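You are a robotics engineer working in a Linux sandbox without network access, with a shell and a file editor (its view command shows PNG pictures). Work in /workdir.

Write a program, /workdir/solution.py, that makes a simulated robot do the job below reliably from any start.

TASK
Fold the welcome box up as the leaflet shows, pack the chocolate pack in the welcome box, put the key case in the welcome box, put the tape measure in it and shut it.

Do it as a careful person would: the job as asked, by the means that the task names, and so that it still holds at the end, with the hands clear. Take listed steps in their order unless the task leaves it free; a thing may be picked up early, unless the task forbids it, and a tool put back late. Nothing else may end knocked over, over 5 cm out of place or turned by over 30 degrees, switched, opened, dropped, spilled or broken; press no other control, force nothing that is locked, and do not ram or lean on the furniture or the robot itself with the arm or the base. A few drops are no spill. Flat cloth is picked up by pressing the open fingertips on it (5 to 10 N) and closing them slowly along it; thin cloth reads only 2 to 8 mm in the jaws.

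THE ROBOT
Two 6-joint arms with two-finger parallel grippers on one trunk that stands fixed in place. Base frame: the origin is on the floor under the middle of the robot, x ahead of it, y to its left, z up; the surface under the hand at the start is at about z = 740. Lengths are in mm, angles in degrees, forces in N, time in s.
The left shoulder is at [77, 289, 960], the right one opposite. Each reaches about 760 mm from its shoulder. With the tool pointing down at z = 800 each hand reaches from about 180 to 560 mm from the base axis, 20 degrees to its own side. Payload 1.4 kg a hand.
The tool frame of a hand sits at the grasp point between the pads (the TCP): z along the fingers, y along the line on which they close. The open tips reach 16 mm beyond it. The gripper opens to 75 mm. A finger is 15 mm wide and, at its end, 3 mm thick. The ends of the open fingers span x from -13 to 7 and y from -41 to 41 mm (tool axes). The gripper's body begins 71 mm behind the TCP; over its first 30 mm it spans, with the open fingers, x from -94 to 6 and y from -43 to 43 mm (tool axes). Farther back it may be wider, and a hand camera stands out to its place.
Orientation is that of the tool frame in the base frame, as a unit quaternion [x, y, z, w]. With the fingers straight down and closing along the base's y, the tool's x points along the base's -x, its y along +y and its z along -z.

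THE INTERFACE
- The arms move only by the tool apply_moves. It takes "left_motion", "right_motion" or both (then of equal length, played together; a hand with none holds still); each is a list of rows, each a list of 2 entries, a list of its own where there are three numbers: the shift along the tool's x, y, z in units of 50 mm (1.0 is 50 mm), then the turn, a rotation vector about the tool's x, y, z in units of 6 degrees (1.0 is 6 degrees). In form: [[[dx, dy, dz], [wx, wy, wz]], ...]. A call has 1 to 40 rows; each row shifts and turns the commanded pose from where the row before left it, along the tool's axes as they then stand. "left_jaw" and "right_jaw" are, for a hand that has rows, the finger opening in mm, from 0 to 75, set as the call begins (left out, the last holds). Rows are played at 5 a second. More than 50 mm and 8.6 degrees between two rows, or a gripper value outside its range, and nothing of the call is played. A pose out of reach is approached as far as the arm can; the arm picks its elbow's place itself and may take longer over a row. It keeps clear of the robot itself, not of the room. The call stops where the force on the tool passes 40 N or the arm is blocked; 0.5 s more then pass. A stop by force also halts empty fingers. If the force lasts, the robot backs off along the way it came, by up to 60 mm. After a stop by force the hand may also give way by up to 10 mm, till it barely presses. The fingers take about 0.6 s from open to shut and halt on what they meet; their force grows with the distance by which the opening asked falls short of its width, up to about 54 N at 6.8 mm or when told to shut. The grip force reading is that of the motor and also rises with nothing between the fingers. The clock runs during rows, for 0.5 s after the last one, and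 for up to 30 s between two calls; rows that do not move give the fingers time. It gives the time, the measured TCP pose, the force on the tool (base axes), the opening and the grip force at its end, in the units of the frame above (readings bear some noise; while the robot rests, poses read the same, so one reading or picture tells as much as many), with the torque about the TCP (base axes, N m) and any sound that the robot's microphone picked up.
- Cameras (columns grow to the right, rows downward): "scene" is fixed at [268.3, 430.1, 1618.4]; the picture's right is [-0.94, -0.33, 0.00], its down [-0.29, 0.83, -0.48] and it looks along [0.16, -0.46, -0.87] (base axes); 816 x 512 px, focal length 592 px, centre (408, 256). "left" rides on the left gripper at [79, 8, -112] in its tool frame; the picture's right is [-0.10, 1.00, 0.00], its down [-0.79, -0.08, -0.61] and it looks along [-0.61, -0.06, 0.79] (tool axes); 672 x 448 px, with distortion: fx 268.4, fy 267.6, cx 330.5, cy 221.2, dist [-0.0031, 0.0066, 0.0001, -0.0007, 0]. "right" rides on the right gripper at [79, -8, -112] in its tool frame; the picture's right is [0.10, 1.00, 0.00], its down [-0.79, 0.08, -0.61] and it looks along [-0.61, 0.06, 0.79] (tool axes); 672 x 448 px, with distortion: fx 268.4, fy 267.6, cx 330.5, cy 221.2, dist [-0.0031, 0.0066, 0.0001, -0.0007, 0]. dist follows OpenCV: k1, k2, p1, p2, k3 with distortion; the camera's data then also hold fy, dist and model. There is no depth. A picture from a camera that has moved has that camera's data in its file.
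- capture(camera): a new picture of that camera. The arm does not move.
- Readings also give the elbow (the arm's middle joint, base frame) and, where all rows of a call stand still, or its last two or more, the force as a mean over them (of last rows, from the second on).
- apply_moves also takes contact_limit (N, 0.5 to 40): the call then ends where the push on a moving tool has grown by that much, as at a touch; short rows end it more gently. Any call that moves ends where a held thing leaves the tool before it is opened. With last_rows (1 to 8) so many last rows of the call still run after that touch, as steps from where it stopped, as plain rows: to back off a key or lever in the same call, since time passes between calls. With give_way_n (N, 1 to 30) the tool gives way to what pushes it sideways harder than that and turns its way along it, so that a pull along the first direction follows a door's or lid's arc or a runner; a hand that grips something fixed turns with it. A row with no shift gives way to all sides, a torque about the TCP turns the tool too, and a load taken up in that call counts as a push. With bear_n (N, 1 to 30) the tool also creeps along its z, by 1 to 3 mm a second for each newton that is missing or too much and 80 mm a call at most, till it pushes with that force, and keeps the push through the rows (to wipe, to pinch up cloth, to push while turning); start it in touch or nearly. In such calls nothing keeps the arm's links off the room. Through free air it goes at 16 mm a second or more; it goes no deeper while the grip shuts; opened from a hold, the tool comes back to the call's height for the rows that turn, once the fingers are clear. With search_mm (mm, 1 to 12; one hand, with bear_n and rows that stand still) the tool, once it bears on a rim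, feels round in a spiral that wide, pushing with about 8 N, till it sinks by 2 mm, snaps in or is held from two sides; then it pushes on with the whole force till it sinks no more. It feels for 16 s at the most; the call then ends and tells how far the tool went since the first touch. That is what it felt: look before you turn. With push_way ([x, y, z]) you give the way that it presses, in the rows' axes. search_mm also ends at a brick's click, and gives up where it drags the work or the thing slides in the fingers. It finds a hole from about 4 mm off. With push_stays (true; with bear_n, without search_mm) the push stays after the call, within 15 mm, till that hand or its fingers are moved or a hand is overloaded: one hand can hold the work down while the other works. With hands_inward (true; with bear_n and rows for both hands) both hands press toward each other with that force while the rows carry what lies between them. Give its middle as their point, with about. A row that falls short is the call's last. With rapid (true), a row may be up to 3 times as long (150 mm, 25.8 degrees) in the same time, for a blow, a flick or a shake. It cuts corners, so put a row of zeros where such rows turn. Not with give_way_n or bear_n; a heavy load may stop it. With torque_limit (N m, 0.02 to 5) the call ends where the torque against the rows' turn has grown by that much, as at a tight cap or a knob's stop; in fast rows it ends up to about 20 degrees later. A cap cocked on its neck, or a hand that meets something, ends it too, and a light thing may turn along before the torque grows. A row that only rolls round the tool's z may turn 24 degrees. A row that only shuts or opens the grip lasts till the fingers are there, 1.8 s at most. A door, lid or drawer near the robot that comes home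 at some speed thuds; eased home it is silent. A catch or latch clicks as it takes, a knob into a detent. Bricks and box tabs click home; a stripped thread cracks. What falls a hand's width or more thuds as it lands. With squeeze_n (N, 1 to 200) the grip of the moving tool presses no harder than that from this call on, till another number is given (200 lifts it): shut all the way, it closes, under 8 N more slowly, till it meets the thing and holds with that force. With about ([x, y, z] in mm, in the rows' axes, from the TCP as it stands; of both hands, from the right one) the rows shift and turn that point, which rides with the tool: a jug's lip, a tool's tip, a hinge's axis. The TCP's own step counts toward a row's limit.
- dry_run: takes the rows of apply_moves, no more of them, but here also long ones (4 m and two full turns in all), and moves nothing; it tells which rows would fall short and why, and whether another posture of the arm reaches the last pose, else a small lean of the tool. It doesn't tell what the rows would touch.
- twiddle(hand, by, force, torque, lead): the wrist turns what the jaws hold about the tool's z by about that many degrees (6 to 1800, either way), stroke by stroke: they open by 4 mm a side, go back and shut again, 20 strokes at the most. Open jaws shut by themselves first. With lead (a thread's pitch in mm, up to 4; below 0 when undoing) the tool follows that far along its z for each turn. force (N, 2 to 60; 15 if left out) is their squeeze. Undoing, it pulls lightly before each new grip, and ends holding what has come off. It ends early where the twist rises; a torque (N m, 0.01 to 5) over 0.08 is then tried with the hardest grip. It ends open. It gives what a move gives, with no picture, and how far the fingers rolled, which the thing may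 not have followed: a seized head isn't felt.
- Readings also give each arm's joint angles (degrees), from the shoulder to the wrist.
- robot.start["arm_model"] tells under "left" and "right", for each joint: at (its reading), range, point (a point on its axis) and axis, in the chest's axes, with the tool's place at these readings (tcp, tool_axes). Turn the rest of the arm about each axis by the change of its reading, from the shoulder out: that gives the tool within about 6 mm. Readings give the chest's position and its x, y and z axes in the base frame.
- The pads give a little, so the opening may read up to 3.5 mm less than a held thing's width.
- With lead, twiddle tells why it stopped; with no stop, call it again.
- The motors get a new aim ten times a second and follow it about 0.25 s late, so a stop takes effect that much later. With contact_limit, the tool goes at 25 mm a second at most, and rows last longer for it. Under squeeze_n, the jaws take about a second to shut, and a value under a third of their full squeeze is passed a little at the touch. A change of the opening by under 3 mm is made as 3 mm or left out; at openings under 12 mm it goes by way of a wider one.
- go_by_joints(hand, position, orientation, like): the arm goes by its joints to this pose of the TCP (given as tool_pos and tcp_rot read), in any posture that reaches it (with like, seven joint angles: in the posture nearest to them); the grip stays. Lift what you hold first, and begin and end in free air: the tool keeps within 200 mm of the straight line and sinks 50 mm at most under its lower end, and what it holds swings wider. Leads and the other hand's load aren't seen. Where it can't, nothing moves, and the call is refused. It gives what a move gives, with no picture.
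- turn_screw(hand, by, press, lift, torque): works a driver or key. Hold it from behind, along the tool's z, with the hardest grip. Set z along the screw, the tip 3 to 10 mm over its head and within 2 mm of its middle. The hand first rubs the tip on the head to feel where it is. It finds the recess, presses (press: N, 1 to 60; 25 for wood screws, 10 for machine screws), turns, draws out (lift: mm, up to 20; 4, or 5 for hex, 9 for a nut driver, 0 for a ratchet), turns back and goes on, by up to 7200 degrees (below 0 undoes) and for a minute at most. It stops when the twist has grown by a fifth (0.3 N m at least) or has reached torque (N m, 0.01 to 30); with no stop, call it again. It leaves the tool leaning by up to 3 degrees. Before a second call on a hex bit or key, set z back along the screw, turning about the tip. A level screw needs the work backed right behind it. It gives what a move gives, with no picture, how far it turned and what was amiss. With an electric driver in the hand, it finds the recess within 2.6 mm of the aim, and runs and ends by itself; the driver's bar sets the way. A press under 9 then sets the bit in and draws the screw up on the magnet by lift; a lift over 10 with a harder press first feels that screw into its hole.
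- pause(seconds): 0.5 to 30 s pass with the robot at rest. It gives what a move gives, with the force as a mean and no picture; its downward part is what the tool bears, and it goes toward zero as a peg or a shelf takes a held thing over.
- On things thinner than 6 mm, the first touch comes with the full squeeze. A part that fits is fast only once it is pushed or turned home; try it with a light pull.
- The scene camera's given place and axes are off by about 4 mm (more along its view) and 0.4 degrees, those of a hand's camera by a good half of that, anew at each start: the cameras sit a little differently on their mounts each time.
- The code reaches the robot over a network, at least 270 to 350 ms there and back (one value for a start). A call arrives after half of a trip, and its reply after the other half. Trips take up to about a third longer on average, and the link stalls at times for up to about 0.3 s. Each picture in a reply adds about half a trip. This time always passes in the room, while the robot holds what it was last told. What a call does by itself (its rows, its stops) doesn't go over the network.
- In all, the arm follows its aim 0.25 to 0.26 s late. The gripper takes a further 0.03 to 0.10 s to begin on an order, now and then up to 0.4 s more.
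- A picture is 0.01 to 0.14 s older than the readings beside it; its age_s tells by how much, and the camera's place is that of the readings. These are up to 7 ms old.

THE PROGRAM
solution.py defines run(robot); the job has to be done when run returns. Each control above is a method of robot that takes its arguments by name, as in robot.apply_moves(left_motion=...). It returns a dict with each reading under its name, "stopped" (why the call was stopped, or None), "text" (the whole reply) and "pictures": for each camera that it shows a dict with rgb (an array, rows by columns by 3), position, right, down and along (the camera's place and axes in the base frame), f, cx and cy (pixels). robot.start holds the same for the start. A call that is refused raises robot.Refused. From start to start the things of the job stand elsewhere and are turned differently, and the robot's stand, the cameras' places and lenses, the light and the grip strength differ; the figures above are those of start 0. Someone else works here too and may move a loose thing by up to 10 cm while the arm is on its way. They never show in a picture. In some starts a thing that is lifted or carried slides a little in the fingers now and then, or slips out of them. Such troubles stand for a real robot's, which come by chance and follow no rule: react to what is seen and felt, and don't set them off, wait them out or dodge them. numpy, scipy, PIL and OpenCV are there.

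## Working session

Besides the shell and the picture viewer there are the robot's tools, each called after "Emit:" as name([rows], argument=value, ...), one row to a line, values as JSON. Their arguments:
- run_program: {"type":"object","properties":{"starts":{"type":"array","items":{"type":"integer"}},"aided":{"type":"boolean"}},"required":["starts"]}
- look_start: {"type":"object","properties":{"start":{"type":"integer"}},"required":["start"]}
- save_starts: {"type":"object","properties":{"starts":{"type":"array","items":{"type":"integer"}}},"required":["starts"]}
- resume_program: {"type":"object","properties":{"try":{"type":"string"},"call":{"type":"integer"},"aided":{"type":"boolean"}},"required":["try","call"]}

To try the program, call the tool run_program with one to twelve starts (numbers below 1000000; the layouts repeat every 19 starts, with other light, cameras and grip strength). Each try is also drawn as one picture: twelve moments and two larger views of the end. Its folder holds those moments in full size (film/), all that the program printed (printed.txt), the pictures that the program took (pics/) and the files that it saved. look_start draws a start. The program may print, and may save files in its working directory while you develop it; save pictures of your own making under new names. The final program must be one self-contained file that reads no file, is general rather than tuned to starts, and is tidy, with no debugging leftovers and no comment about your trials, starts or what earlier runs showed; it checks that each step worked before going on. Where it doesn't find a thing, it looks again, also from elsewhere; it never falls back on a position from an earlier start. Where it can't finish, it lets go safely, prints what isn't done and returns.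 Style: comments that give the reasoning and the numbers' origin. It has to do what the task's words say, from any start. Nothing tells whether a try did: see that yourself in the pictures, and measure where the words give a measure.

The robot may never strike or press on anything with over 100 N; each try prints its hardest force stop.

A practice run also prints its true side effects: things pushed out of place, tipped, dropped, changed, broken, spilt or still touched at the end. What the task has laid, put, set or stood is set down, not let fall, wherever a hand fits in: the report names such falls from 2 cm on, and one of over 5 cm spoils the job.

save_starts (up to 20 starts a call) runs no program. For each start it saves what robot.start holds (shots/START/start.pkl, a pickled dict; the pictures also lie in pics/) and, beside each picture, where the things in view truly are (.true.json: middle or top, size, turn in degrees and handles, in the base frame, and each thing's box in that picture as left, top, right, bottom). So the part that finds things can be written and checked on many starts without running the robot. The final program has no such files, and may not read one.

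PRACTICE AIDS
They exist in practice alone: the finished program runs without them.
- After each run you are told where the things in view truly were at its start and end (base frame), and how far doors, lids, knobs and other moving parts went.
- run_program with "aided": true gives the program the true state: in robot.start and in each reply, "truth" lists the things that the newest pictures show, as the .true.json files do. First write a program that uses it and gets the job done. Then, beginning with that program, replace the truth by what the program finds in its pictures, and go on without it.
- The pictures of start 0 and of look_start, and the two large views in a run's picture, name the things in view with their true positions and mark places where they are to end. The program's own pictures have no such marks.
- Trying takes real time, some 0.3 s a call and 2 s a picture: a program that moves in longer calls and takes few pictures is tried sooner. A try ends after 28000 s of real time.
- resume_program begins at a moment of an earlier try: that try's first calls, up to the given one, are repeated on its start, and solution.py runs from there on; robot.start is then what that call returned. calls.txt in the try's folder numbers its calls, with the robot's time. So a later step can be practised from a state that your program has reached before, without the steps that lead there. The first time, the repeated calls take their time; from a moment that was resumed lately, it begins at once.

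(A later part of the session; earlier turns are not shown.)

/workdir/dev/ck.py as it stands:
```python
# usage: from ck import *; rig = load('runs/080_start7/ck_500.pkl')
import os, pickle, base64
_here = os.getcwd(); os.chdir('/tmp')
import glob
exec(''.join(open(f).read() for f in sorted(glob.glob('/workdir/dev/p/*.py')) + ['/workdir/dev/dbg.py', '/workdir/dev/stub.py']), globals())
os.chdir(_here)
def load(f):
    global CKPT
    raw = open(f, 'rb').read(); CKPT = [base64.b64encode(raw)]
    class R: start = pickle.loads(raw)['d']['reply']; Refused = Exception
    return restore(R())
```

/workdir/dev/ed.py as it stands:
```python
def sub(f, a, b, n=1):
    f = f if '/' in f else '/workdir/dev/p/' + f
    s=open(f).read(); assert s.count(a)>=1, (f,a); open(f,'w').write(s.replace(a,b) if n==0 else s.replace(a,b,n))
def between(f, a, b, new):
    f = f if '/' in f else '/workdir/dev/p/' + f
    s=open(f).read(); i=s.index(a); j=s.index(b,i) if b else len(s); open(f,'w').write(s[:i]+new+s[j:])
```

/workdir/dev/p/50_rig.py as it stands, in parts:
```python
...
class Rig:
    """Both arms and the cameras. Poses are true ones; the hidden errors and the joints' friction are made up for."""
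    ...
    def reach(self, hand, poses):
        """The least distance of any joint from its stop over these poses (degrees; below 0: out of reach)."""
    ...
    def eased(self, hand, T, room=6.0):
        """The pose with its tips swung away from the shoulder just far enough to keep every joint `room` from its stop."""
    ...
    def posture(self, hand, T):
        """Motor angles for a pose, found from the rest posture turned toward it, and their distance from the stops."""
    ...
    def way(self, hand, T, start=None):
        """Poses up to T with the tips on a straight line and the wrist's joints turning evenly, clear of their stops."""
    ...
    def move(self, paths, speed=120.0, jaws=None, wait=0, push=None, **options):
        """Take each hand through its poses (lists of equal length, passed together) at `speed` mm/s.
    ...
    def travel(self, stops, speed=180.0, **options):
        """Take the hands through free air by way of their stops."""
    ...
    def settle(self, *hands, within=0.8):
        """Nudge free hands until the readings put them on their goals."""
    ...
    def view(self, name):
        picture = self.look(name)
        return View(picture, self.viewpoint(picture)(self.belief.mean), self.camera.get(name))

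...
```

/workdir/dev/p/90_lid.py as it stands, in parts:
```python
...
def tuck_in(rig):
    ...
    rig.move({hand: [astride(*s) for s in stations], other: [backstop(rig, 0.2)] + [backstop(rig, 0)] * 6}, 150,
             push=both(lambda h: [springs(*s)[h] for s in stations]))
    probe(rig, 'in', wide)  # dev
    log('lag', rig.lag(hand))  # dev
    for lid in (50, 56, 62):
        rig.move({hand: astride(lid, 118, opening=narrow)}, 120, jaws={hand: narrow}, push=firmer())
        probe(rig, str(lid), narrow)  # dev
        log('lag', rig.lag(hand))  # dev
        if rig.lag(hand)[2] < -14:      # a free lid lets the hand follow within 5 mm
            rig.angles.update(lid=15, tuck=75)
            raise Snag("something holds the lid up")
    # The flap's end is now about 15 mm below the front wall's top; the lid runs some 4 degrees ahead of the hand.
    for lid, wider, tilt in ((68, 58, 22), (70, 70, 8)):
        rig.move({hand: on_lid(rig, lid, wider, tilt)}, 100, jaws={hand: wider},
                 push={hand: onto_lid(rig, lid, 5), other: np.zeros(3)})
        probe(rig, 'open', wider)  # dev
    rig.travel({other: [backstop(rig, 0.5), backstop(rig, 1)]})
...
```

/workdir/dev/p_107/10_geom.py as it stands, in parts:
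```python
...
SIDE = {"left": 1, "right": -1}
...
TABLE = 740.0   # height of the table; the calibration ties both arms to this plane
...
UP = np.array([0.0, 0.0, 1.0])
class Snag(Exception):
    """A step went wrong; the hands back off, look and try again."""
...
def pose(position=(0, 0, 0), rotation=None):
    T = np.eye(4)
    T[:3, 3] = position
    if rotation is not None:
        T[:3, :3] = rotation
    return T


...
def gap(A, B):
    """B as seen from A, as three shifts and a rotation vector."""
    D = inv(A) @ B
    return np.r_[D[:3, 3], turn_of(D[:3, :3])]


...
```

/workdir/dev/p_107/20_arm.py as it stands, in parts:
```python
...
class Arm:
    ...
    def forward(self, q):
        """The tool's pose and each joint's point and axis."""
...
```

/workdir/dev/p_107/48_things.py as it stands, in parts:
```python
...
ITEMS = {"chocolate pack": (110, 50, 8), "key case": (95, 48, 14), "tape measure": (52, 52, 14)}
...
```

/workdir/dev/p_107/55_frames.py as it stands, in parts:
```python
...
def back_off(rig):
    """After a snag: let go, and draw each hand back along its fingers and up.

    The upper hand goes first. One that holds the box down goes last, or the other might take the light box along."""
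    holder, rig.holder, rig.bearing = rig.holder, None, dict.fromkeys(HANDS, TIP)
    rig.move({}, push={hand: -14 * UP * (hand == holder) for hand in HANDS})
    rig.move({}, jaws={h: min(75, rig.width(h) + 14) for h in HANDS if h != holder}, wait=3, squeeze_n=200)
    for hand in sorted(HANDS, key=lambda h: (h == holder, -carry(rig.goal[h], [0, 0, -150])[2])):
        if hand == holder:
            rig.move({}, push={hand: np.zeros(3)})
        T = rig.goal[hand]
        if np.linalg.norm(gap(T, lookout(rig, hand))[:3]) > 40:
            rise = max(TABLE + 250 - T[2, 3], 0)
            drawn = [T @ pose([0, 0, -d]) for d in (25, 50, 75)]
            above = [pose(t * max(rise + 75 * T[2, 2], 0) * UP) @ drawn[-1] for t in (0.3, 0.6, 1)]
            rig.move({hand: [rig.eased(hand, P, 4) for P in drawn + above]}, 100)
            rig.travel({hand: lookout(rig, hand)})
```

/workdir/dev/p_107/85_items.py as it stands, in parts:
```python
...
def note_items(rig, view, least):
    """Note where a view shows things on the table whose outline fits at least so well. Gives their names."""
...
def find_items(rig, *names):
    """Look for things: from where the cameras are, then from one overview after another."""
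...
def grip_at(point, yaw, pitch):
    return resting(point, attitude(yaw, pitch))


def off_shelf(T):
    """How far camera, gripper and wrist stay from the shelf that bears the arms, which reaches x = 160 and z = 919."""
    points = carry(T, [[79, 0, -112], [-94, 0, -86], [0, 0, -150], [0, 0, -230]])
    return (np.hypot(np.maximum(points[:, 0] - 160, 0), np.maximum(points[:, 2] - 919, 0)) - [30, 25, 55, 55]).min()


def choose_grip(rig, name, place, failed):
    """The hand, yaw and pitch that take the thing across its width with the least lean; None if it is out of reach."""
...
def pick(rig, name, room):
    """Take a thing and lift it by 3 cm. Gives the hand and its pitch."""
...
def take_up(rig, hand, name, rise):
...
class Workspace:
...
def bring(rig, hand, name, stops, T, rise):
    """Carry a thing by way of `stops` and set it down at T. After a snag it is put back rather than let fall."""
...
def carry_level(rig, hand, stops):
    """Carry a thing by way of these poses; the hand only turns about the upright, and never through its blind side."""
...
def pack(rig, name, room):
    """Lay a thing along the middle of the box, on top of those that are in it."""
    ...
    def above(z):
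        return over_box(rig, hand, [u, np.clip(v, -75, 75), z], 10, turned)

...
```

```bash
cd /workdir && grep -h " 156 L" runs/116*/log.txt | sed -E 's/ (L|R)(fe|be|o|t|i)=[0-9-]+//g; s/box .*//; s/\([0-9,-]+\) d/d/g' | cut -c6-130; for d in runs/116*; do grep "^lag" $d/log.txt | awk '{gsub(/[\[\]]/,""); printf "%s ", $NF}'; echo -n "| "; done; echo; grep -h -B0 "STOPPED.*force" runs/116*/log.txt | cut -c1-90; for d in runs/116*; do awk '/^>>/{s=$0} /STOPPED.*force/{print s}' $d/log.txt; done
```

```text
156 L d(-2,-4,2) F(0.1,-1.9,-0.5) R d(1,2,3) F(0.3,2.2,-0.6) | B=90 lid=2 tuck=-1 Lw=159 Rw=159 
156 L d(-2,-2,2) F(0.4,-1.3,0.3) R d(0,2,1) F(0.0,1.4,0.5) | B=90 lid=2 tuck=-1 Lw=160 Rw=161 
156 L d(-1,-1,1) F(0.1,-1.5,0.6) R d(0,1,3) F(0.4,2.4,-0.8) | lid=1 tuck=-1 Lw=158 Rw=159 
156 L d(1,-2,-1) F(-0.1,-1.7,0.1) R d(2,-2,-1) F(0.4,2.0,-0.2) | lid=1 tuck=-1 Lw=156 Rw=159 
156 L d(0,-2,2) F(0.1,-2.3,-0.8) R d(0,1,-1) F(0.2,0.9,0.7) | lid=1 tuck=-1 Lw=158 Rw=159 
156 L d(1,1,1) F(-0.2,-2.0,-0.2) R d(0,-1,-2) F(-0.0,1.5,0.1) | lid=2 tuck=-1 Lw=156 Rw=159 
156 L d(2,1,0) F(-0.4,-1.3,-0.1) R d(0,2,2) F(0.2,1.9,0.1) | B=90 lid=1 tuck=-1 Lw=159 Rw=158 
156 L d(1,-1,3) F(-0.3,-1.9,-0.4) R d(-1,0,-0) F(0.2,1.4,0.2) | lid=2 tuck=-1 Lw=158 Rw=158 
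156 L d(-1,0,-1) F(0.2,-1.5,0.8) R d(1,0,1) F(-0.3,1.5,-0.1) | lid=1 tuck=-1 Lw=158 Rw=158 
156 L d(1,-2,3) F(-0.3,-2.1,-0.1) R d(0,3,2) F(0.6,2.3,-0.5) | lid=1 tuck=-1 Lw=159 Rw=158 
-1.4 5.2 0.3 0.5 | 0.6 8.2 7.5 6.4 | 2.7 10.8 10.8 10.7 | 2.9 10.2 6.5 7.3 | 5.3 9.7 7.1 7.3 | | 4.4 10.1 7.1 7.7 | 3.6 9.4 5.6 6.1 | -0.9 7.1 3.7 3.6 | 3.4 7.7 3.3 3.8 | 0.8 8.4 5. 3.1 | 
   #250 STOPPED stopped in row 2 (right hand): the force on the tool passed its limit at 4
--
   #245 STOPPED stopped in row 2 (right hand): the force on the tool passed its limit at 4
--
   #320 STOPPED stopped in row 2 (left hand): the force on the tool passed its limit at 40
--
   #248 STOPPED stopped in row 2 (right hand): the force on the tool passed its limit at 4
--
   #322 STOPPED stopped in row 2 (left hand): the force on the tool passed its limit at 40
--
   #329 STOPPED stopped in row 1 (right hand): the force on the tool passed its limit at 4
--
   #311 STOPPED stopped in row 2 (left hand): the force on the tool passed its limit at 40
>> rolling the left side wall
>> rolling the left side wall
>> rolling the right side wall
>> rolling the left side wall
>> rolling the right side wall
>> rolling the right side wall
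>> rolling the right side wall
```

```bash
cd /workdir && sed -n '1,/^def pack(/p' dev/p/85_items.py | head -215
```

```text
# ---------------------------------------------------------------- the things to be packed

def item_outline(name, place):
    return item_corners(name, place)[:, :2]


def note_items(rig, view, least):
    """Note where a view shows things on the table whose outline fits at least so well. Gives their names."""
    seen = set()
    for name in ITEMS:
        if name not in (*rig.packed, *rig.askew):
            place, fit = locate_item(view.picture, view.camera, name)
            if fit >= least:
                rig.items[name] = place
                seen.add(name)
            noted(rig, view, name, place, fit, least)  # dev
    return seen


# Tips, yaw and pitch from which a hand looks over the far, the near and the outer part of its half of the table.
OVERVIEWS = [((370, 300, 260), 0, 14), ((280, 300, 260), 0, 0), ((340, 450, 260), 20, 14), ((420, 220, 280), -10, 28)]


def find_items(rig, *names):
    """Look for things: from where the cameras are, then from one overview after another."""
    missing = set(names)
    hands = sorted(HANDS, key=lambda hand: -SIDE[hand] * sum(rig.items[name][1] for name in names if name in rig.items))
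    for figures in (None, *OVERVIEWS):
        if figures:
            rig.travel({hand: rig.eased(hand, pose(TABLE * UP) @ sided(hand, *figures)) for hand in HANDS},
                       jaws=dict.fromkeys(HANDS, 75), wait=1)
        for camera in (*hands, "scene") if figures else (hands[0], "scene"):
            # The leaflet's print can pass for a thing with a fit of up to 0.5; a thing in full view fits by 0.7 or more.
            missing -= note_items(rig, rig.view(camera), 0.62)
            if not missing:
                return
    raise GiveUp("finding the " + " and the ".join(sorted(missing)))


def stack_height(rig):
    return CARD + THICKNESS * len(rig.packed)


def glimpse(rig, views, name):
    """Where a thing shows in or against the box: its middle and its turn from the box's length, in the box's frame; or None."""
    B, level = rig.belief.box(), stack_height(rig) + THICKNESS / 2
    near = carry(B, [[u, v, z] for u in (-65, 65) for v in (-160, 160) for z in (0, 90)])
    # The middle is where the views' lines of sight meet. What only one view shows lies low, behind a wall.
    across, sums, turns = 1e-3 * np.diag(UP), 1e-3 * THICKNESS * UP, {}
    for view in views:
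        picture, camera = view.picture, inv(B) @ view.camera
        colour = (item_evidence(picture, view.camera, name) > 0) & silhouette(picture, view.camera, near, picture.blue.shape)
        colour = cv2.morphologyEx(colour.astype(np.uint8), cv2.MORPH_OPEN, np.ones((3, 3)))
        patches = cv2.findContours(colour, cv2.RETR_EXTERNAL, cv2.CHAIN_APPROX_NONE)[0]
        if not patches:
            continue
        eye, rays = camera[:3, 3], picture.rays(max(patches, key=cv2.contourArea)[:, 0]) @ camera[:3, :3].T
        middle, size, angle = cv2.minAreaRect((eye[:2] + rays[:, :2] * (level - eye[2]) / rays[:, 2:]).astype(np.float32))
        log('   patch', vec(middle), vec(size), round(angle))  # dev
        if np.prod(size) > 0.2 * np.prod(ITEMS[name][:2]):
            line = unit([*middle, level] - eye)
            aside = np.eye(3) - np.outer(line, line)
            across, sums, turns[np.prod(size)] = across + aside, sums + aside @ eye, (angle + 45) % 90 - 45
    return (np.linalg.solve(across, sums), turns[max(turns)]) if turns else None


def check_packed(rig, name, room):
    """Look whether the thing lies flat in the box, clear of where the lid's flaps will go; if not, where it is."""
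    rig.askew.clear()
    sight = glimpse(rig, inspect(rig, ABOVE)[:2], name)
    log('inside', name, sight, inside_truth(rig, name))  # dev
    if sight is None or abs(sight[0][0]) > HALF_DEPTH or abs(sight[0][1]) > 160:
        return find_items(rig, name)
    u, v, z = sight[0]
    if abs(v) > HALF_WIDTH:     # it leans on the wall or lies close to it
        rig.items[name] = np.r_[carry(rig.belief.box(), sight[0])[:2], place_of(rig.belief.box())[2] + 90 + sight[1]]
        return
    rig.items.pop(name, None)
    # The wings go down 87 mm from the middle. A thing that is still not well placed after two more tries is left as it is.
    well_placed = abs(v) + ITEMS[name][0] / 2 < 78 and u > -15 and z < stack_height(rig) + THICKNESS + 4
    if well_placed or room.put_right[name] > 1:
        rig.packed.append(name)
    else:
        rig.askew[name] = sight


def grip_at(point, yaw, pitch):
    return resting(point, attitude(yaw, pitch))


def off_shelf(T):
    """How far camera, gripper and wrist stay from the shelf that bears the arms, which reaches x = 160 and z = 919."""
    points = carry(T, [[79, 0, -112], [-94, 0, -86], [0, 0, -150], [0, 0, -230]])
    return (np.hypot(np.maximum(points[:, 0] - 160, 0), np.maximum(points[:, 2] - 919, 0)) - [30, 25, 55, 55]).min()


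def choose_grip(rig, name, place, failed):
    """The hand, yaw and pitch that take the thing across its width with the least lean; None if it is out of reach."""
    length, width = ITEMS[name][:2]
    hand = "left" if place[1] > rig.belief.box()[1, 3] else "right"
    poses = panel_poses(rig.angles)
    points, _, owners = edge_points(PANELS, 15, True)
    card = carry(rig.belief.box(), [carry(poses[owner], point) for point, owner in zip(points, owners)])
    best = (-np.inf, None)
    for pitch in (0, 10, 20, 30, 40):
        for yaw in (place[2] + np.arange(0, 360, 90 if length == width else 180) + 180) % 360 - 180:
            low, high = (grip_at([*place[:2], TABLE + z], yaw, pitch) for z in (3, 60))
            room = min(rig.posture(hand, low)[1], rig.posture(hand, high)[1], off_shelf(low) / 2, 16)
            # The corners of the gripper's body and the camera have to stay off the box.
            body = carry(low, [[x, y, -70] for x in (-94, -45, 6) for y in (-60, 60)] + [[90, 0, -115]])
            clear = min(np.linalg.norm(body[:, None] - card, axis=2).min(), 35)
            again = sum((abs(yaw - y) < 30) * (1 + (pitch == p)) for _, y, p in failed)
            worth = room - abs(pitch - 10) / 10 + clear / 4 - 5 * again
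            if room > 3 and worth > best[0]:
                best = (worth, (hand, yaw, pitch))
    return best[1]


def rake(rig, name, spot):
    """Pull a thing that lies too far out toward the shoulder, and a little toward `spot`, with the half open fingers.

    They are set down behind it or, where the arm ends short of that, on it. Leaning by 48 degrees the hand reaches 680 mm;
    any flatter and its camera would touch the table."""
    place = rig.items[name]
    hand = "left" if place[1] > rig.belief.box()[1, 3] else "right"
    out = place[:2] - rig.arms[hand].points[0][:2]
    distance, yaw = np.linalg.norm(out), np.degrees(np.arctan2(out[1], out[0]))
    frame = box_at([*place[:2], yaw])
    corners = carry(inv(frame), item_corners(name, place))
    rim = np.linspace(corners, np.roll(corners, 1, axis=0), 20).reshape(-1, 3)
    behind, side = min(((rim[abs(rim[:, 1] - side) < 20, 0].max(), side) for side in (0, -14, 14)),
                       key=lambda b: b[0] + abs(b[1]) / 2)
    first, last = min(behind + 28, 678 - distance), min(445 - distance, -40) + 30
    drift = np.clip(carry(inv(frame), [*spot, 0])[1], 0.3 * (last - first), 0.3 * (first - last))

    def at(x, y, z):
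        return grip_at(carry(frame, [x, y, z]), yaw, np.clip((distance + x - 470) / 4, 25, 48))

    rig.travel({hand: [rig.eased(hand, at(-20, side, 130)), rig.eased(hand, at(first, side, 40), 3)]}, jaws={hand: 26})
    rig.move({hand: at(first, side, 2)}, 60, push={hand: -2 * UP})
    state(rig, 'rake', [hand])  # dev
    rig.move({hand: [at(x, y, 2) for x, y in np.linspace([first, side], [last, drift], 5)[1:]]}, 70)
    state(rig, 'raked', [hand])  # dev
    rig.move({hand: [at(last + 10, drift, 8), at(last + 14, drift, 60)]}, push={hand: np.zeros((2, 3))})
    rig.travel({hand: rig.eased(hand, at(last - 30, drift, 150))})


def pick(rig, name, room):
    """Take a thing and lift it by 3 cm. Gives the hand and its pitch."""
    for _ in range(6):
        before = rig.items[name]
        grip = choose_grip(rig, name, before, room.failed[name])
        if grip is None:
            rake(rig, name, room.spot(name))
            find_items(rig, name)
            continue
        hand, yaw, pitch = grip
        hover = grip_at([*before[:2], TABLE + 60], yaw, pitch)
        far = np.linalg.norm(gap(rig.goal[hand], hover)[:3]) > 40 or np.linalg.norm(gap(rig.goal[hand], hover)[3:]) > 30
        rig.travel({hand: [rig.eased(hand, pose(60 * UP) @ hover)] * int(far) + [hover]}, jaws={hand: 75}, wait=1)
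        # The thing may have been moved meanwhile, so it only counts as found when it is seen from right above.
        if name not in note_items(rig, rig.view(hand), 0.72):
            rig.travel({hand: rig.eased(hand, pose(120 * UP) @ hover)})
            find_items(rig, name)
            continue
        place, step = rig.items[name], 90 if ITEMS[name][0] == ITEMS[name][1] else 180
        yaw += (place[2] - yaw + step / 2) % step - step / 2
        if np.linalg.norm(place[:2] - before[:2]) < 20 and abs(yaw - grip[1]) < 15:
            break
    else:
        raise Snag(f"the {name} could not be reached")
    room.failed[name].append(grip)
    rig.move({hand: grip_at([*place[:2], TABLE + 26], yaw, pitch)})
    rig.settle(hand, within=1.2)
    rig.move({hand: grip_at([*place[:2], TABLE + 3], yaw, pitch)}, 60)
    take_up(rig, hand, name, 27)
    room.failed[name].clear()
    return hand, pitch


def take_up(rig, hand, name, rise):
    width, squeeze = ITEMS[name][1:3]
    rig.move({hand: rig.goal[hand]}, jaws={hand: 0}, wait=12, squeeze_n=squeeze)
    state(rig, 'grip %.1f %.1f' % (rig.width(hand), rig.reply[hand + '_grip_force']), [hand])  # dev
    if abs(rig.width(hand) - width + 1) > 5:
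        raise Snag(f"the fingers missed the {name}")
    rig.move({hand: pose(rise * UP) @ rig.goal[hand]}, 80, holding=True)
    check_held(rig, hand, name)


def check_held(rig, hand, name):
    if rig.width(hand) < ITEMS[name][1] - 7:
        raise Snag(f"the {name} slipped out of the fingers")


def set_down(rig, hand, name, T, rise):
    """Lower the held thing from just above T until it lies, let it go and rise."""
    rig.settle(hand, within=1.2)
    check_held(rig, hand, name)
    rig.move({hand: pose(-2 * UP) @ T}, 30)
    state(rig, 'down', [hand])  # dev
    rig.move({}, jaws={hand: ITEMS[name][1] + 9}, wait=3)
    rig.move({hand: [pose(20 * UP) @ T, rig.eased(hand, pose(rise * UP) @ T)]}, squeeze_n=200)


class Workspace:
    """Where the box is folded, and a map of the table that tells how far each place is from all that is yet to be swept."""

    CELL, CORNER = 4.0, np.array([0.0, -800.0])

    def __init__(self, rig):
        self.rig, self.failed = rig, {name: [] for name in ITEMS}      # the grips that did not get a thing up
        self.put_right = dict.fromkeys(ITEMS, 0)                        # how often each has been taken again in the box
```

```bash
cd /workdir && ls runs/116_start2027/ck_* | tail -3; grep "^>>\|key case" runs/116_start2027/log.txt | cut -c1-120 | head -20; cat > dev/t17.py <<'EOF'
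import sys; sys.path.insert(0,'/workdir/dev')
from ck import *
rig=load(sorted(glob.glob('runs/116_start2027/ck_*'))[-1])
print(rig.items, rig.room.failed)
for place in (rig.items['key case'], np.array([250,357,164.]), np.array([248,357,163.])):
    g=choose_grip(rig,'key case',place,[]); print(g)
    for z in (3,26,60):
        T=grip_at([*place[:2],TABLE+z],g[1],g[2]); print(z,rig.posture('left',T),off_shelf(T),T[:3,3])
        read,points,axes=rig.arms['left'].forward(rig.posture('left',T)[0]); print('  read',read[:3,3],off_shelf(read),points[3:].round().tolist())
EOF
python3 dev/t17.py; grep -n "def resting" -A6 dev/p/*.py | cut -c1-170; grep -l "robot's body" runs/*/log.txt | wc -l;  grep -h "robot's body" runs/09*/log.txt runs/1*/log.txt | cut -c1-200 | tail -8
```

```text
runs/116_start2027/ck_335.pkl
runs/116_start2027/ck_356.pkl
runs/116_start2027/ck_375.pkl
   #39 left key case fit 0.88 at (341,268,128) err (-6,4,0)
   #40 scene key case fit 0.78 at (347,264,124) err (0,0,-3)
   #42 left key case fit 0.58 at (343,264,128) err (-3,0,1)
>> moving the key case aside
   #44 left key case fit 0.78 at (341,269,127) err (-6,6,-1)
   #59 left key case fit 0.91 at (305,354,164) err (-3,0,0)
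>> moving the tape measure aside
>> turning the blank
>> folding the back wall up
>> folding the front wall up
>> setting the box straight
>> setting the box straight
   #162 right key case fit 0.76 at (306,348,172) err (-2,-5,9)
>> folding the left ears in
   #181 right key case fit 0.75 at (308,347,173) err (0,-7,9)
>> folding the right ears in
>> setting the walls upright
>> rolling the left side wall
>> bending the lid back
>> rolling the right side wall
{'key case': array([307.5, 354.2, 167. ]), 'tape measure': array([509.9, 286.9,  75.5])} {'chocolate pack': [], 'key case': [], 'tape measure': []}
('left', np.float64(-13.0), 0)
3 (array([ -7.1,  27.7, 126.5,  26.8,  92.5, -23.7]), np.float64(48.48247750344407)) 40.05833438486019 [307.  354.3 758.5]
  read [313.6 356.6 760.3] 50.66119917399763 [[361.0, 337.0, 999.0], [399.0, 342.0, 924.0], [359.0, 339.0, 890.0]]
26 (array([ -7.1,  23.7, 125.4,  32. ,  92.5, -23.7]), np.float64(49.621013837140694)) 40.05833438486019 [307.  354.3 781.5]
  read [313.8 356.6 783.7] 50.83754311334968 [[361.0, 337.0, 1022.0], [399.0, 342.0, 948.0], [359.0, 339.0, 913.0]]
60 (array([ -7.1,  18.4, 122.8,  39.8,  92.5, -23.7]), np.float64(48.19526329906426)) 40.57209233670831 [307.  354.3 815.5]
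  read [314.1 356.6 818.2] 52.188326200120585 [[361.0, 337.0, 1057.0], [399.0, 342.0, 982.0], [359.0, 339.0, 948.0]]
None
dev/p/70_slide.py:5:def resting(point, rotation, opening=0.0):
dev/p/70_slide.py-6-    """The tool pose whose lowest fingertip corner is at the height of `point`, the tips' middle right above it."""
dev/p/70_slide.py-7-    T = tip_at(point, rotation)
dev/p/70_slide.py-8-    T[2, 3] += 5.5 * abs(rotation[2, 0]) + (3 + opening / 2) * abs(rotation[2, 1])
dev/p/70_slide.py-9-    return T
dev/p/70_slide.py-10-
dev/p/70_slide.py-11-
5
   #380 ["left hand out of reach, approached as far as the arm can: row 5 (row 5: the arm would meet the robot's body; short by 5.0 mm and 2.0 degrees)"]
   #381 ["left hand out of reach, approached as far as the arm can: row 1 (row 1: the arm would meet the robot's body; short by 17.0 mm and 1.0 degrees)"]Traceback (most recent call last):
  File "/workdir/dev/t17.py", line 8, in <module>
    T=grip_at([*place[:2],TABLE+z],g[1],g[2]); print(z,rig.posture('left',T),off_shelf(T),T[:3,3])
                                   ~^^^
TypeError: 'NoneType' object is not subscriptable
```

```bash
cd /workdir && sed -n '/^class Workspace/,/^def pack(/p' dev/p/85_items.py | head -120
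```

```text
class Workspace:
    """Where the box is folded, and a map of the table that tells how far each place is from all that is yet to be swept."""

    CELL, CORNER = 4.0, np.array([0.0, -800.0])

    def __init__(self, rig):
        self.rig, self.failed = rig, {name: [] for name in ITEMS}      # the grips that did not get a thing up
        self.put_right = dict.fromkeys(ITEMS, 0)                        # how often each has been taken again in the box
        x, _, yaw = place_of(rig.belief.box())
        # The arms fold best about 400 mm ahead. The table is only known to reach as near as the blank does.
        edge = carry(rig.belief.box(), edge_points(PANELS)[0])[:, 0].min()
        self.turned = np.array([max(400.0, x - 45), 0, 90 if yaw > 0 else -90])
        self.home = np.array([max(400.0, edge + 70), 0, 0])
        self.nearest = max(300.0, x - 70)

    def swept(self):
        """Outlines of what the card and the fingers that lift its flaps will still cover of the table."""
        def drawn(place, lines):
            return [carry(box_at(place), [[*p[:2], 0] for p in line])[:, :2] for line in lines]

        rig, here = self.rig, place_of(self.rig.belief.box())
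        outlines = [drawn(place, [[(-70, -115), (70, -115), (70, 115), (-70, 115)]])[0] for place in (here, self.home)]
        if rig.angles["front"] < 40:
            outlines += drawn(self.turned, [[(300, -45), (365, -45), (365, 45), (300, 45)]])
            for place in swing_places(here, self.turned):
                outlines += drawn(place, [line for *_, line in PANELS.values()])
            here = self.turned
        for hand in HANDS:
            if rig.angles[hand + " outer"] < 35:
                outlines += drawn(self.home, [[(u, v * SIDE[hand]) for u, v in ((-45, 0), (45, 0), (45, 305), (-45, 305))]])
                for place in np.linspace(here, self.home, 10):
                    outlines += drawn(place, [PANELS[f"{hand} {panel}"][3] for panel in ("outer", "top", "inner")])
        return outlines

    def distances(self, outlines):
        free = np.ones((250, 400), np.uint8)
        for outline in outlines:
            cells = np.round((outline - self.CORNER) / self.CELL).astype(np.int32)
            cv2.fillConvexPoly(free, cv2.convexHull(cells[:, ::-1].copy()), 0)
        return self.CELL * cv2.distanceTransform(free, cv2.DIST_L2, 5)

    def in_the_way(self, margin):
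        room = self.distances(self.swept())
        return [name for name, place in self.rig.items.items()
                if (room[self.distances([item_outline(name, place)]) == 0] < margin).any()]

    def spot(self, name):
        """The nearest place that is clear for this thing and within easy reach."""
        place = self.rig.items[name]
        others = [item_outline(other, p) for other, p in self.rig.items.items() if other != name]
        x, y = self.CELL * np.mgrid[:250, :400] + self.CORNER[:, None, None]
        room = np.minimum(self.distances(self.swept()), self.distances(others) - 12) - np.hypot(*ITEMS[name][:2]) / 2
        reach = np.hypot(x - 60, y - 300 * np.sign(place[1] - self.rig.belief.box()[1, 3]))
        lack = np.maximum(22 - room, 0) + np.maximum(reach - 450, 0) + np.maximum(self.nearest - x, 0)
        best = np.unravel_index((np.hypot(x - place[0], y - place[1]) + 20 * lack).argmin(), x.shape)
        return np.array([x[best], y[best]])


TURNING = 270.0     # how far to the side of the box's middle a hand can turn all the way round
CARRYING = 96.0     # height at which a thing clears the side walls, even if it has tilted a little in the fingers


def bring(rig, hand, name, stops, T, rise):
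    """Carry a thing by way of `stops` and set it down at T. After a snag it is put back rather than let fall."""
    taken = pose(-27 * UP) @ rig.goal[hand]
    # Away from the shelf and the box first: in turning, the camera would meet the one and the gripper's body the other's wing.
    x, y = rig.tip(hand)[:2] - [0, rig.belief.box()[1, 3]]
    away = np.array([max(300 - x, 0), SIDE[hand] * max(TURNING - abs(y), 0) * (rig.angles["back"] > 45), 0])
    if abs(away).max() > 5:
        stops = [rig.eased(hand, pose(away) @ rig.goal[hand], 2)] + stops
    try:
        carry_level(rig, hand, stops)
        set_down(rig, hand, name, T, rise)
    except Snag:
        if abs(rig.width(hand) - ITEMS[name][1] + 1) < 5:
            up = max(TABLE + CARRYING - rig.tip(hand)[2], 0)
            carry_level(rig, hand, [pose(up * UP) @ rig.goal[hand], pose(CARRYING * UP) @ taken, pose(10 * UP) @ taken])
            set_down(rig, hand, name, taken, 130)
        raise


def set_aside(rig, name, room):
    """Move a thing out of the blank's way, carrying it low."""
    hand, pitch = pick(rig, name, room)
    spot = room.spot(name)
    yaw = np.degrees(np.arctan2(spot[1] - 300 * SIDE[hand], spot[0] - 60)) - 30 * SIDE[hand]
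    T = grip_at([*spot, TABLE + 3], yaw, pitch)
    bring(rig, hand, name, [pose(27 * UP) @ T, pose(10 * UP) @ T], T, 130)
    rig.move({}, jaws={hand: 75}, wait=1)


def carry_level(rig, hand, stops):
    """Carry a thing by way of these poses; the hand only turns about the upright, and never through its blind side."""
    path, last = [], rig.goal[hand]
    for T in stops:
        was, now = [(np.degrees(np.arctan2(-P[0, 1], P[1, 1])) + 40 * SIDE[hand] + 180) % 360 for P in (last, T)]
        for t in (0.25, 0.5, 0.75, 1):
            path.append(rig.eased(hand, tip_at((1 - t) * carry(last, TIP) + t * carry(T, TIP),
                                               turn(t * (now - was) * UP) @ last[:3, :3]), 2))
        last = T
    rig.move({hand: path}, 130, holding=True)


def over_box(rig, hand, point, pitch, turned=0.0):
    return grip_at(carry(rig.belief.box(), point), place_of(rig.belief.box())[2] - 90 * SIDE[hand] + turned, pitch)


def pack(rig, name, room):
```

```bash
cd /workdir && cat > dev/t17.py <<'EOF'
import sys; sys.path.insert(0,'/workdir/dev')
from ck import *
import ck, inspect as I
from multiprocessing import Pool
rig=load(sorted(glob.glob('runs/116_start2027/ck_*'))[-1])
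src=open('dev/p/85_items.py').read(); src=src[src.index('def choose_grip'):src.index('def rake')].replace('(0, 10, 20, 30, 40)','(0, 10, 20, 30, 40, -10, -20, -30, -40)').replace('- 5 * again','- 5 * again - 30 * (pitch < 0)')
exec(src,ck.__dict__)
def f(a):
    x,y=a; s=''
    for yaw in range(0,180,20):
        g=ck.choose_grip(rig,'key case',np.array([x,y,yaw],float),[])
        s+='X' if g is None else '.' if g[2]>=0 else str(-g[2]//10)
    return s
ys=(60,160,260,360,460,560,650)
with Pool(2) as p:
    for x in (170,200,230,260,290): print(x,*p.map(f,[(x,y) for y in ys]))
EOF
python3 dev/t17.py; python3 - <<'EOF'
import json,glob
P=[]
for f in glob.glob('/workdir/shots/*/pics/*scene*.true.json'):
    d=json.load(open(f)); d=d if isinstance(d,list) else d.get('things',d.get('truth'))
    P+=[(t['centre'][0],t['centre'][1]) for t in d if t['name'] in('key case','tape measure','chocolate pack')]
print(sorted(set((round(x),round(y)) for x,y in P))[:8])
EOF
```

```text
170 XXXXXXXXX XXXXXXXXX XXXXXXXXX XXXXXXXXX XXXXXXXXX XXXXXXXXX XXXXXXXXX
200 44..XX334 444.XX444 4444XX444 4444XX444 4444XX.44 4X33XX..4 4XXXXX...
230 33....223 333...333 333...333 3333...33 3333....3 3322..... 32X1.....
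260 24......2 22......3 22......2 22......2 22......2 22....... 21.......
290 ......... ......... ......... ......... ......... ......... .........
[(245, 184), (275, 328), (288, 214), (299, 187), (304, 372), (304, 373), (310, 341), (313, -299)]
```

```bash
cd /workdir && cat > /tmp/ed1.py <<'EOF'
from ed import *
sub('85_items.py','''    """The hand, yaw and pitch that take the thing across its width with the least lean; None if it is out of reach."""''',
'''    """The hand, yaw and pitch that take the thing across its width with the least lean; None if it is out of reach.

    A pitch below 0 keeps the gripper's body off the shelf. It is the last choice, as the thing then has to be taken twice."""''')
sub('85_items.py','for pitch in (0, 10, 20, 30, 40):','for pitch in range(-40, 41, 10):')
sub('85_items.py','+ clear / 4 - 5 * again','+ clear / 4 - 5 * again - 20 * (pitch < 0)')
between('85_items.py','def pick(rig, name, room):','def take_up(','''def pick(rig, name, room):
    """Take a thing and lift it by 3 cm. Gives the hand and its pitch."""
    for _ in range(7):
        before = rig.items[name]
        grip = choose_grip(rig, name, before, room.failed[name])
        if grip is None:
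            if np.hypot(before[0] - 60, abs(before[1]) - 300) < 400:
                break
            rake(rig, name, room.spot(name))
            find_items(rig, name)
            continue
        hand, yaw, pitch = grip
        hover = grip_at([*before[:2], TABLE + 60], yaw, pitch)
        far = np.linalg.norm(gap(rig.goal[hand], hover)[:3]) > 40 or np.linalg.norm(gap(rig.goal[hand], hover)[3:]) > 30
        rig.travel({hand: [rig.eased(hand, pose(60 * UP) @ hover)] * int(far) + [hover]}, jaws={hand: 75}, wait=1)
        # The thing may have been moved meanwhile, so it only counts as found when it is seen from right above.
        if name not in note_items(rig, rig.view(hand), 0.72):
            rig.travel({hand: rig.eased(hand, pose([max(300 - before[0], 0), 0, 120]) @ hover)})
            find_items(rig, name)
            continue
        place, step = rig.items[name], 90 if ITEMS[name][0] == ITEMS[name][1] else 180
        yaw += (place[2] - yaw + step / 2) % step - step / 2
        if np.linalg.norm(place[:2] - before[:2]) > 20 or abs(yaw - grip[1]) > 15:
            continue
        room.failed[name].append(grip)
        rig.move({hand: grip_at([*place[:2], TABLE + 26], yaw, pitch)})
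        rig.settle(hand, within=1.2)
        rig.move({hand: grip_at([*place[:2], TABLE + 3], yaw, pitch)}, 60)
        take_up(rig, hand, name, 27)
        room.failed[name].clear()
        if pitch >= 0:
            return hand, pitch
        lay_at(rig, hand, name, room.spot(name), yaw, pitch)
        find_items(rig, name)
    raise Snag(f"the {name} could not be reached")


''')
between('85_items.py','def set_aside(rig, name, room):','def carry_level(','''def lay_at(rig, hand, name, spot, yaw, pitch):
    """Lay the held thing elsewhere on the table, carrying it low."""
    T = grip_at([*spot, TABLE + 3], yaw, pitch)
    bring(rig, hand, name, [pose(27 * UP) @ T, pose(10 * UP) @ T], T, 130)
    rig.move({}, jaws={hand: 75}, wait=1)


def set_aside(rig, name, room):
    """Move a thing out of the blank's way."""
    hand, pitch = pick(rig, name, room)
    spot = room.spot(name)
    lay_at(rig, hand, name, spot, np.degrees(np.arctan2(spot[1] - 300 * SIDE[hand], spot[0] - 60)) - 30 * SIDE[hand], pitch)


''')
sub('55_frames.py','''            rig.move({hand: [rig.eased(hand, P, 4) for P in drawn + above]}, 100)
''','''            # Nearer than 280 mm, the hand would be drawn into the robot's own shelf and shoulder.
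            least = np.linspace(min(T[0, 3], 280), 280, 7)[1:]
            path = [pose([max(x - P[0, 3], 0), 0, 0]) @ P for x, P in zip(least, drawn + above)]
            rig.move({hand: [rig.eased(hand, P, 4) for P in path]}, 100)
''')
sub('90_lid.py','''[2] < -14:      # a free lid lets the hand follow within 5 mm''','''[2] < -8:       # a free lid lets the hand sink to its goal or below''')
EOF
PYTHONPATH=/workdir/dev python3 /tmp/ed1.py && cat > dev/t18.py <<'EOF'
# dry check of pick / pack / back_off from places all over the table
import sys; sys.path.insert(0,'/workdir/dev')
from ck import *
import ck
from multiprocessing import Pool
G=ck.__dict__
G['log']=G['state']=G['probe']=lambda *a,**k:None
class Stop(Exception): pass
def play(s,aims,jaws,*a,**k):
    s.command.update({h:a[-1] for h,a in aims.items()}); s.all+= [T for h in aims for T in aims[h]]
Rig._play=play; Rig.wait=lambda *a:None; Rig.settle=lambda *a,**k:None
Rig.width=lambda s,h:ITEMS[s.name][1]-1; Rig.where=lambda s,h:s.goal[h]; Rig.view=lambda *a:None
G['note_items']=lambda rig,*a:{rig.name}; G['find_items']=lambda *a:None
_lay=lay_at
def lay(rig,hand,name,spot,yaw,pitch):
    _lay(rig,hand,name,spot,yaw,pitch); rig.items[name]=np.array([*spot,yaw]); rig.trace+='n'
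G['lay_at']=lay
def rake(*a): raise Snag('rake')
G['rake']=rake
_take=take_up
def take(rig,hand,name,rise):
    saved={k:dict(getattr(rig,k)) for k in ('goal','wanted','lead','command','push')}
    try: back_off(rig)
    except Snag as e: rig.trace+='B'
    rig.__dict__.update(saved); _take(rig,hand,name,rise)
G['take_up']=take
def f(a):
    rig=load(sorted(glob.glob('runs/116_start2027/ck_*'))[-1]); rig.name='key case'; rig.all=[]; rig.trace=''
    rig.items={'key case':np.array(a,float)}
    try: pack(rig,'key case',rig.room)
    except Snag as e: rig.trace+='!'+str(e)[:28]
    return rig.trace, min([off_shelf(T) for T in rig.all],default=99)
if __name__=='__main__':
    rs=np.random.RandomState(int(sys.argv[1])); J=[(round(rs.uniform(*eval(sys.argv[2]))),round(rs.uniform(150,600)*rs.choice([-1,1])),round(rs.uniform(0,180))) for _ in range(int(sys.argv[3]))]
    with Pool(2) as p: R=p.map(f,J)
    for j,r in zip(J,R):
        if 'B' in r[0] or '!' in r[0] or r[1]<0: print(j,r[0],round(r[1]))
    print(len(J),'cases; twice:',sum('n' in r[0] for r in R))
EOF
time python3 dev/t18.py 0 "(210,300)" 70
```

```text
(259, 472, 154) !the left hand cannot reach [ 14
(216, 189, 66) !the left hand cannot reach [ 22
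(222, -238, 119) B!the right hand cannot reach  5
(245, -487, 24) B!the right hand cannot reach  11
(229, 383, 128) B 20
70 cases; twice: 22<string>:2000: RuntimeWarning: overflow encountered in multiply
<string>:2000: RuntimeWarning: overflow encountered in multiply

real	0m14.026s
user	0m26.261s
sys	0m0.105s
```

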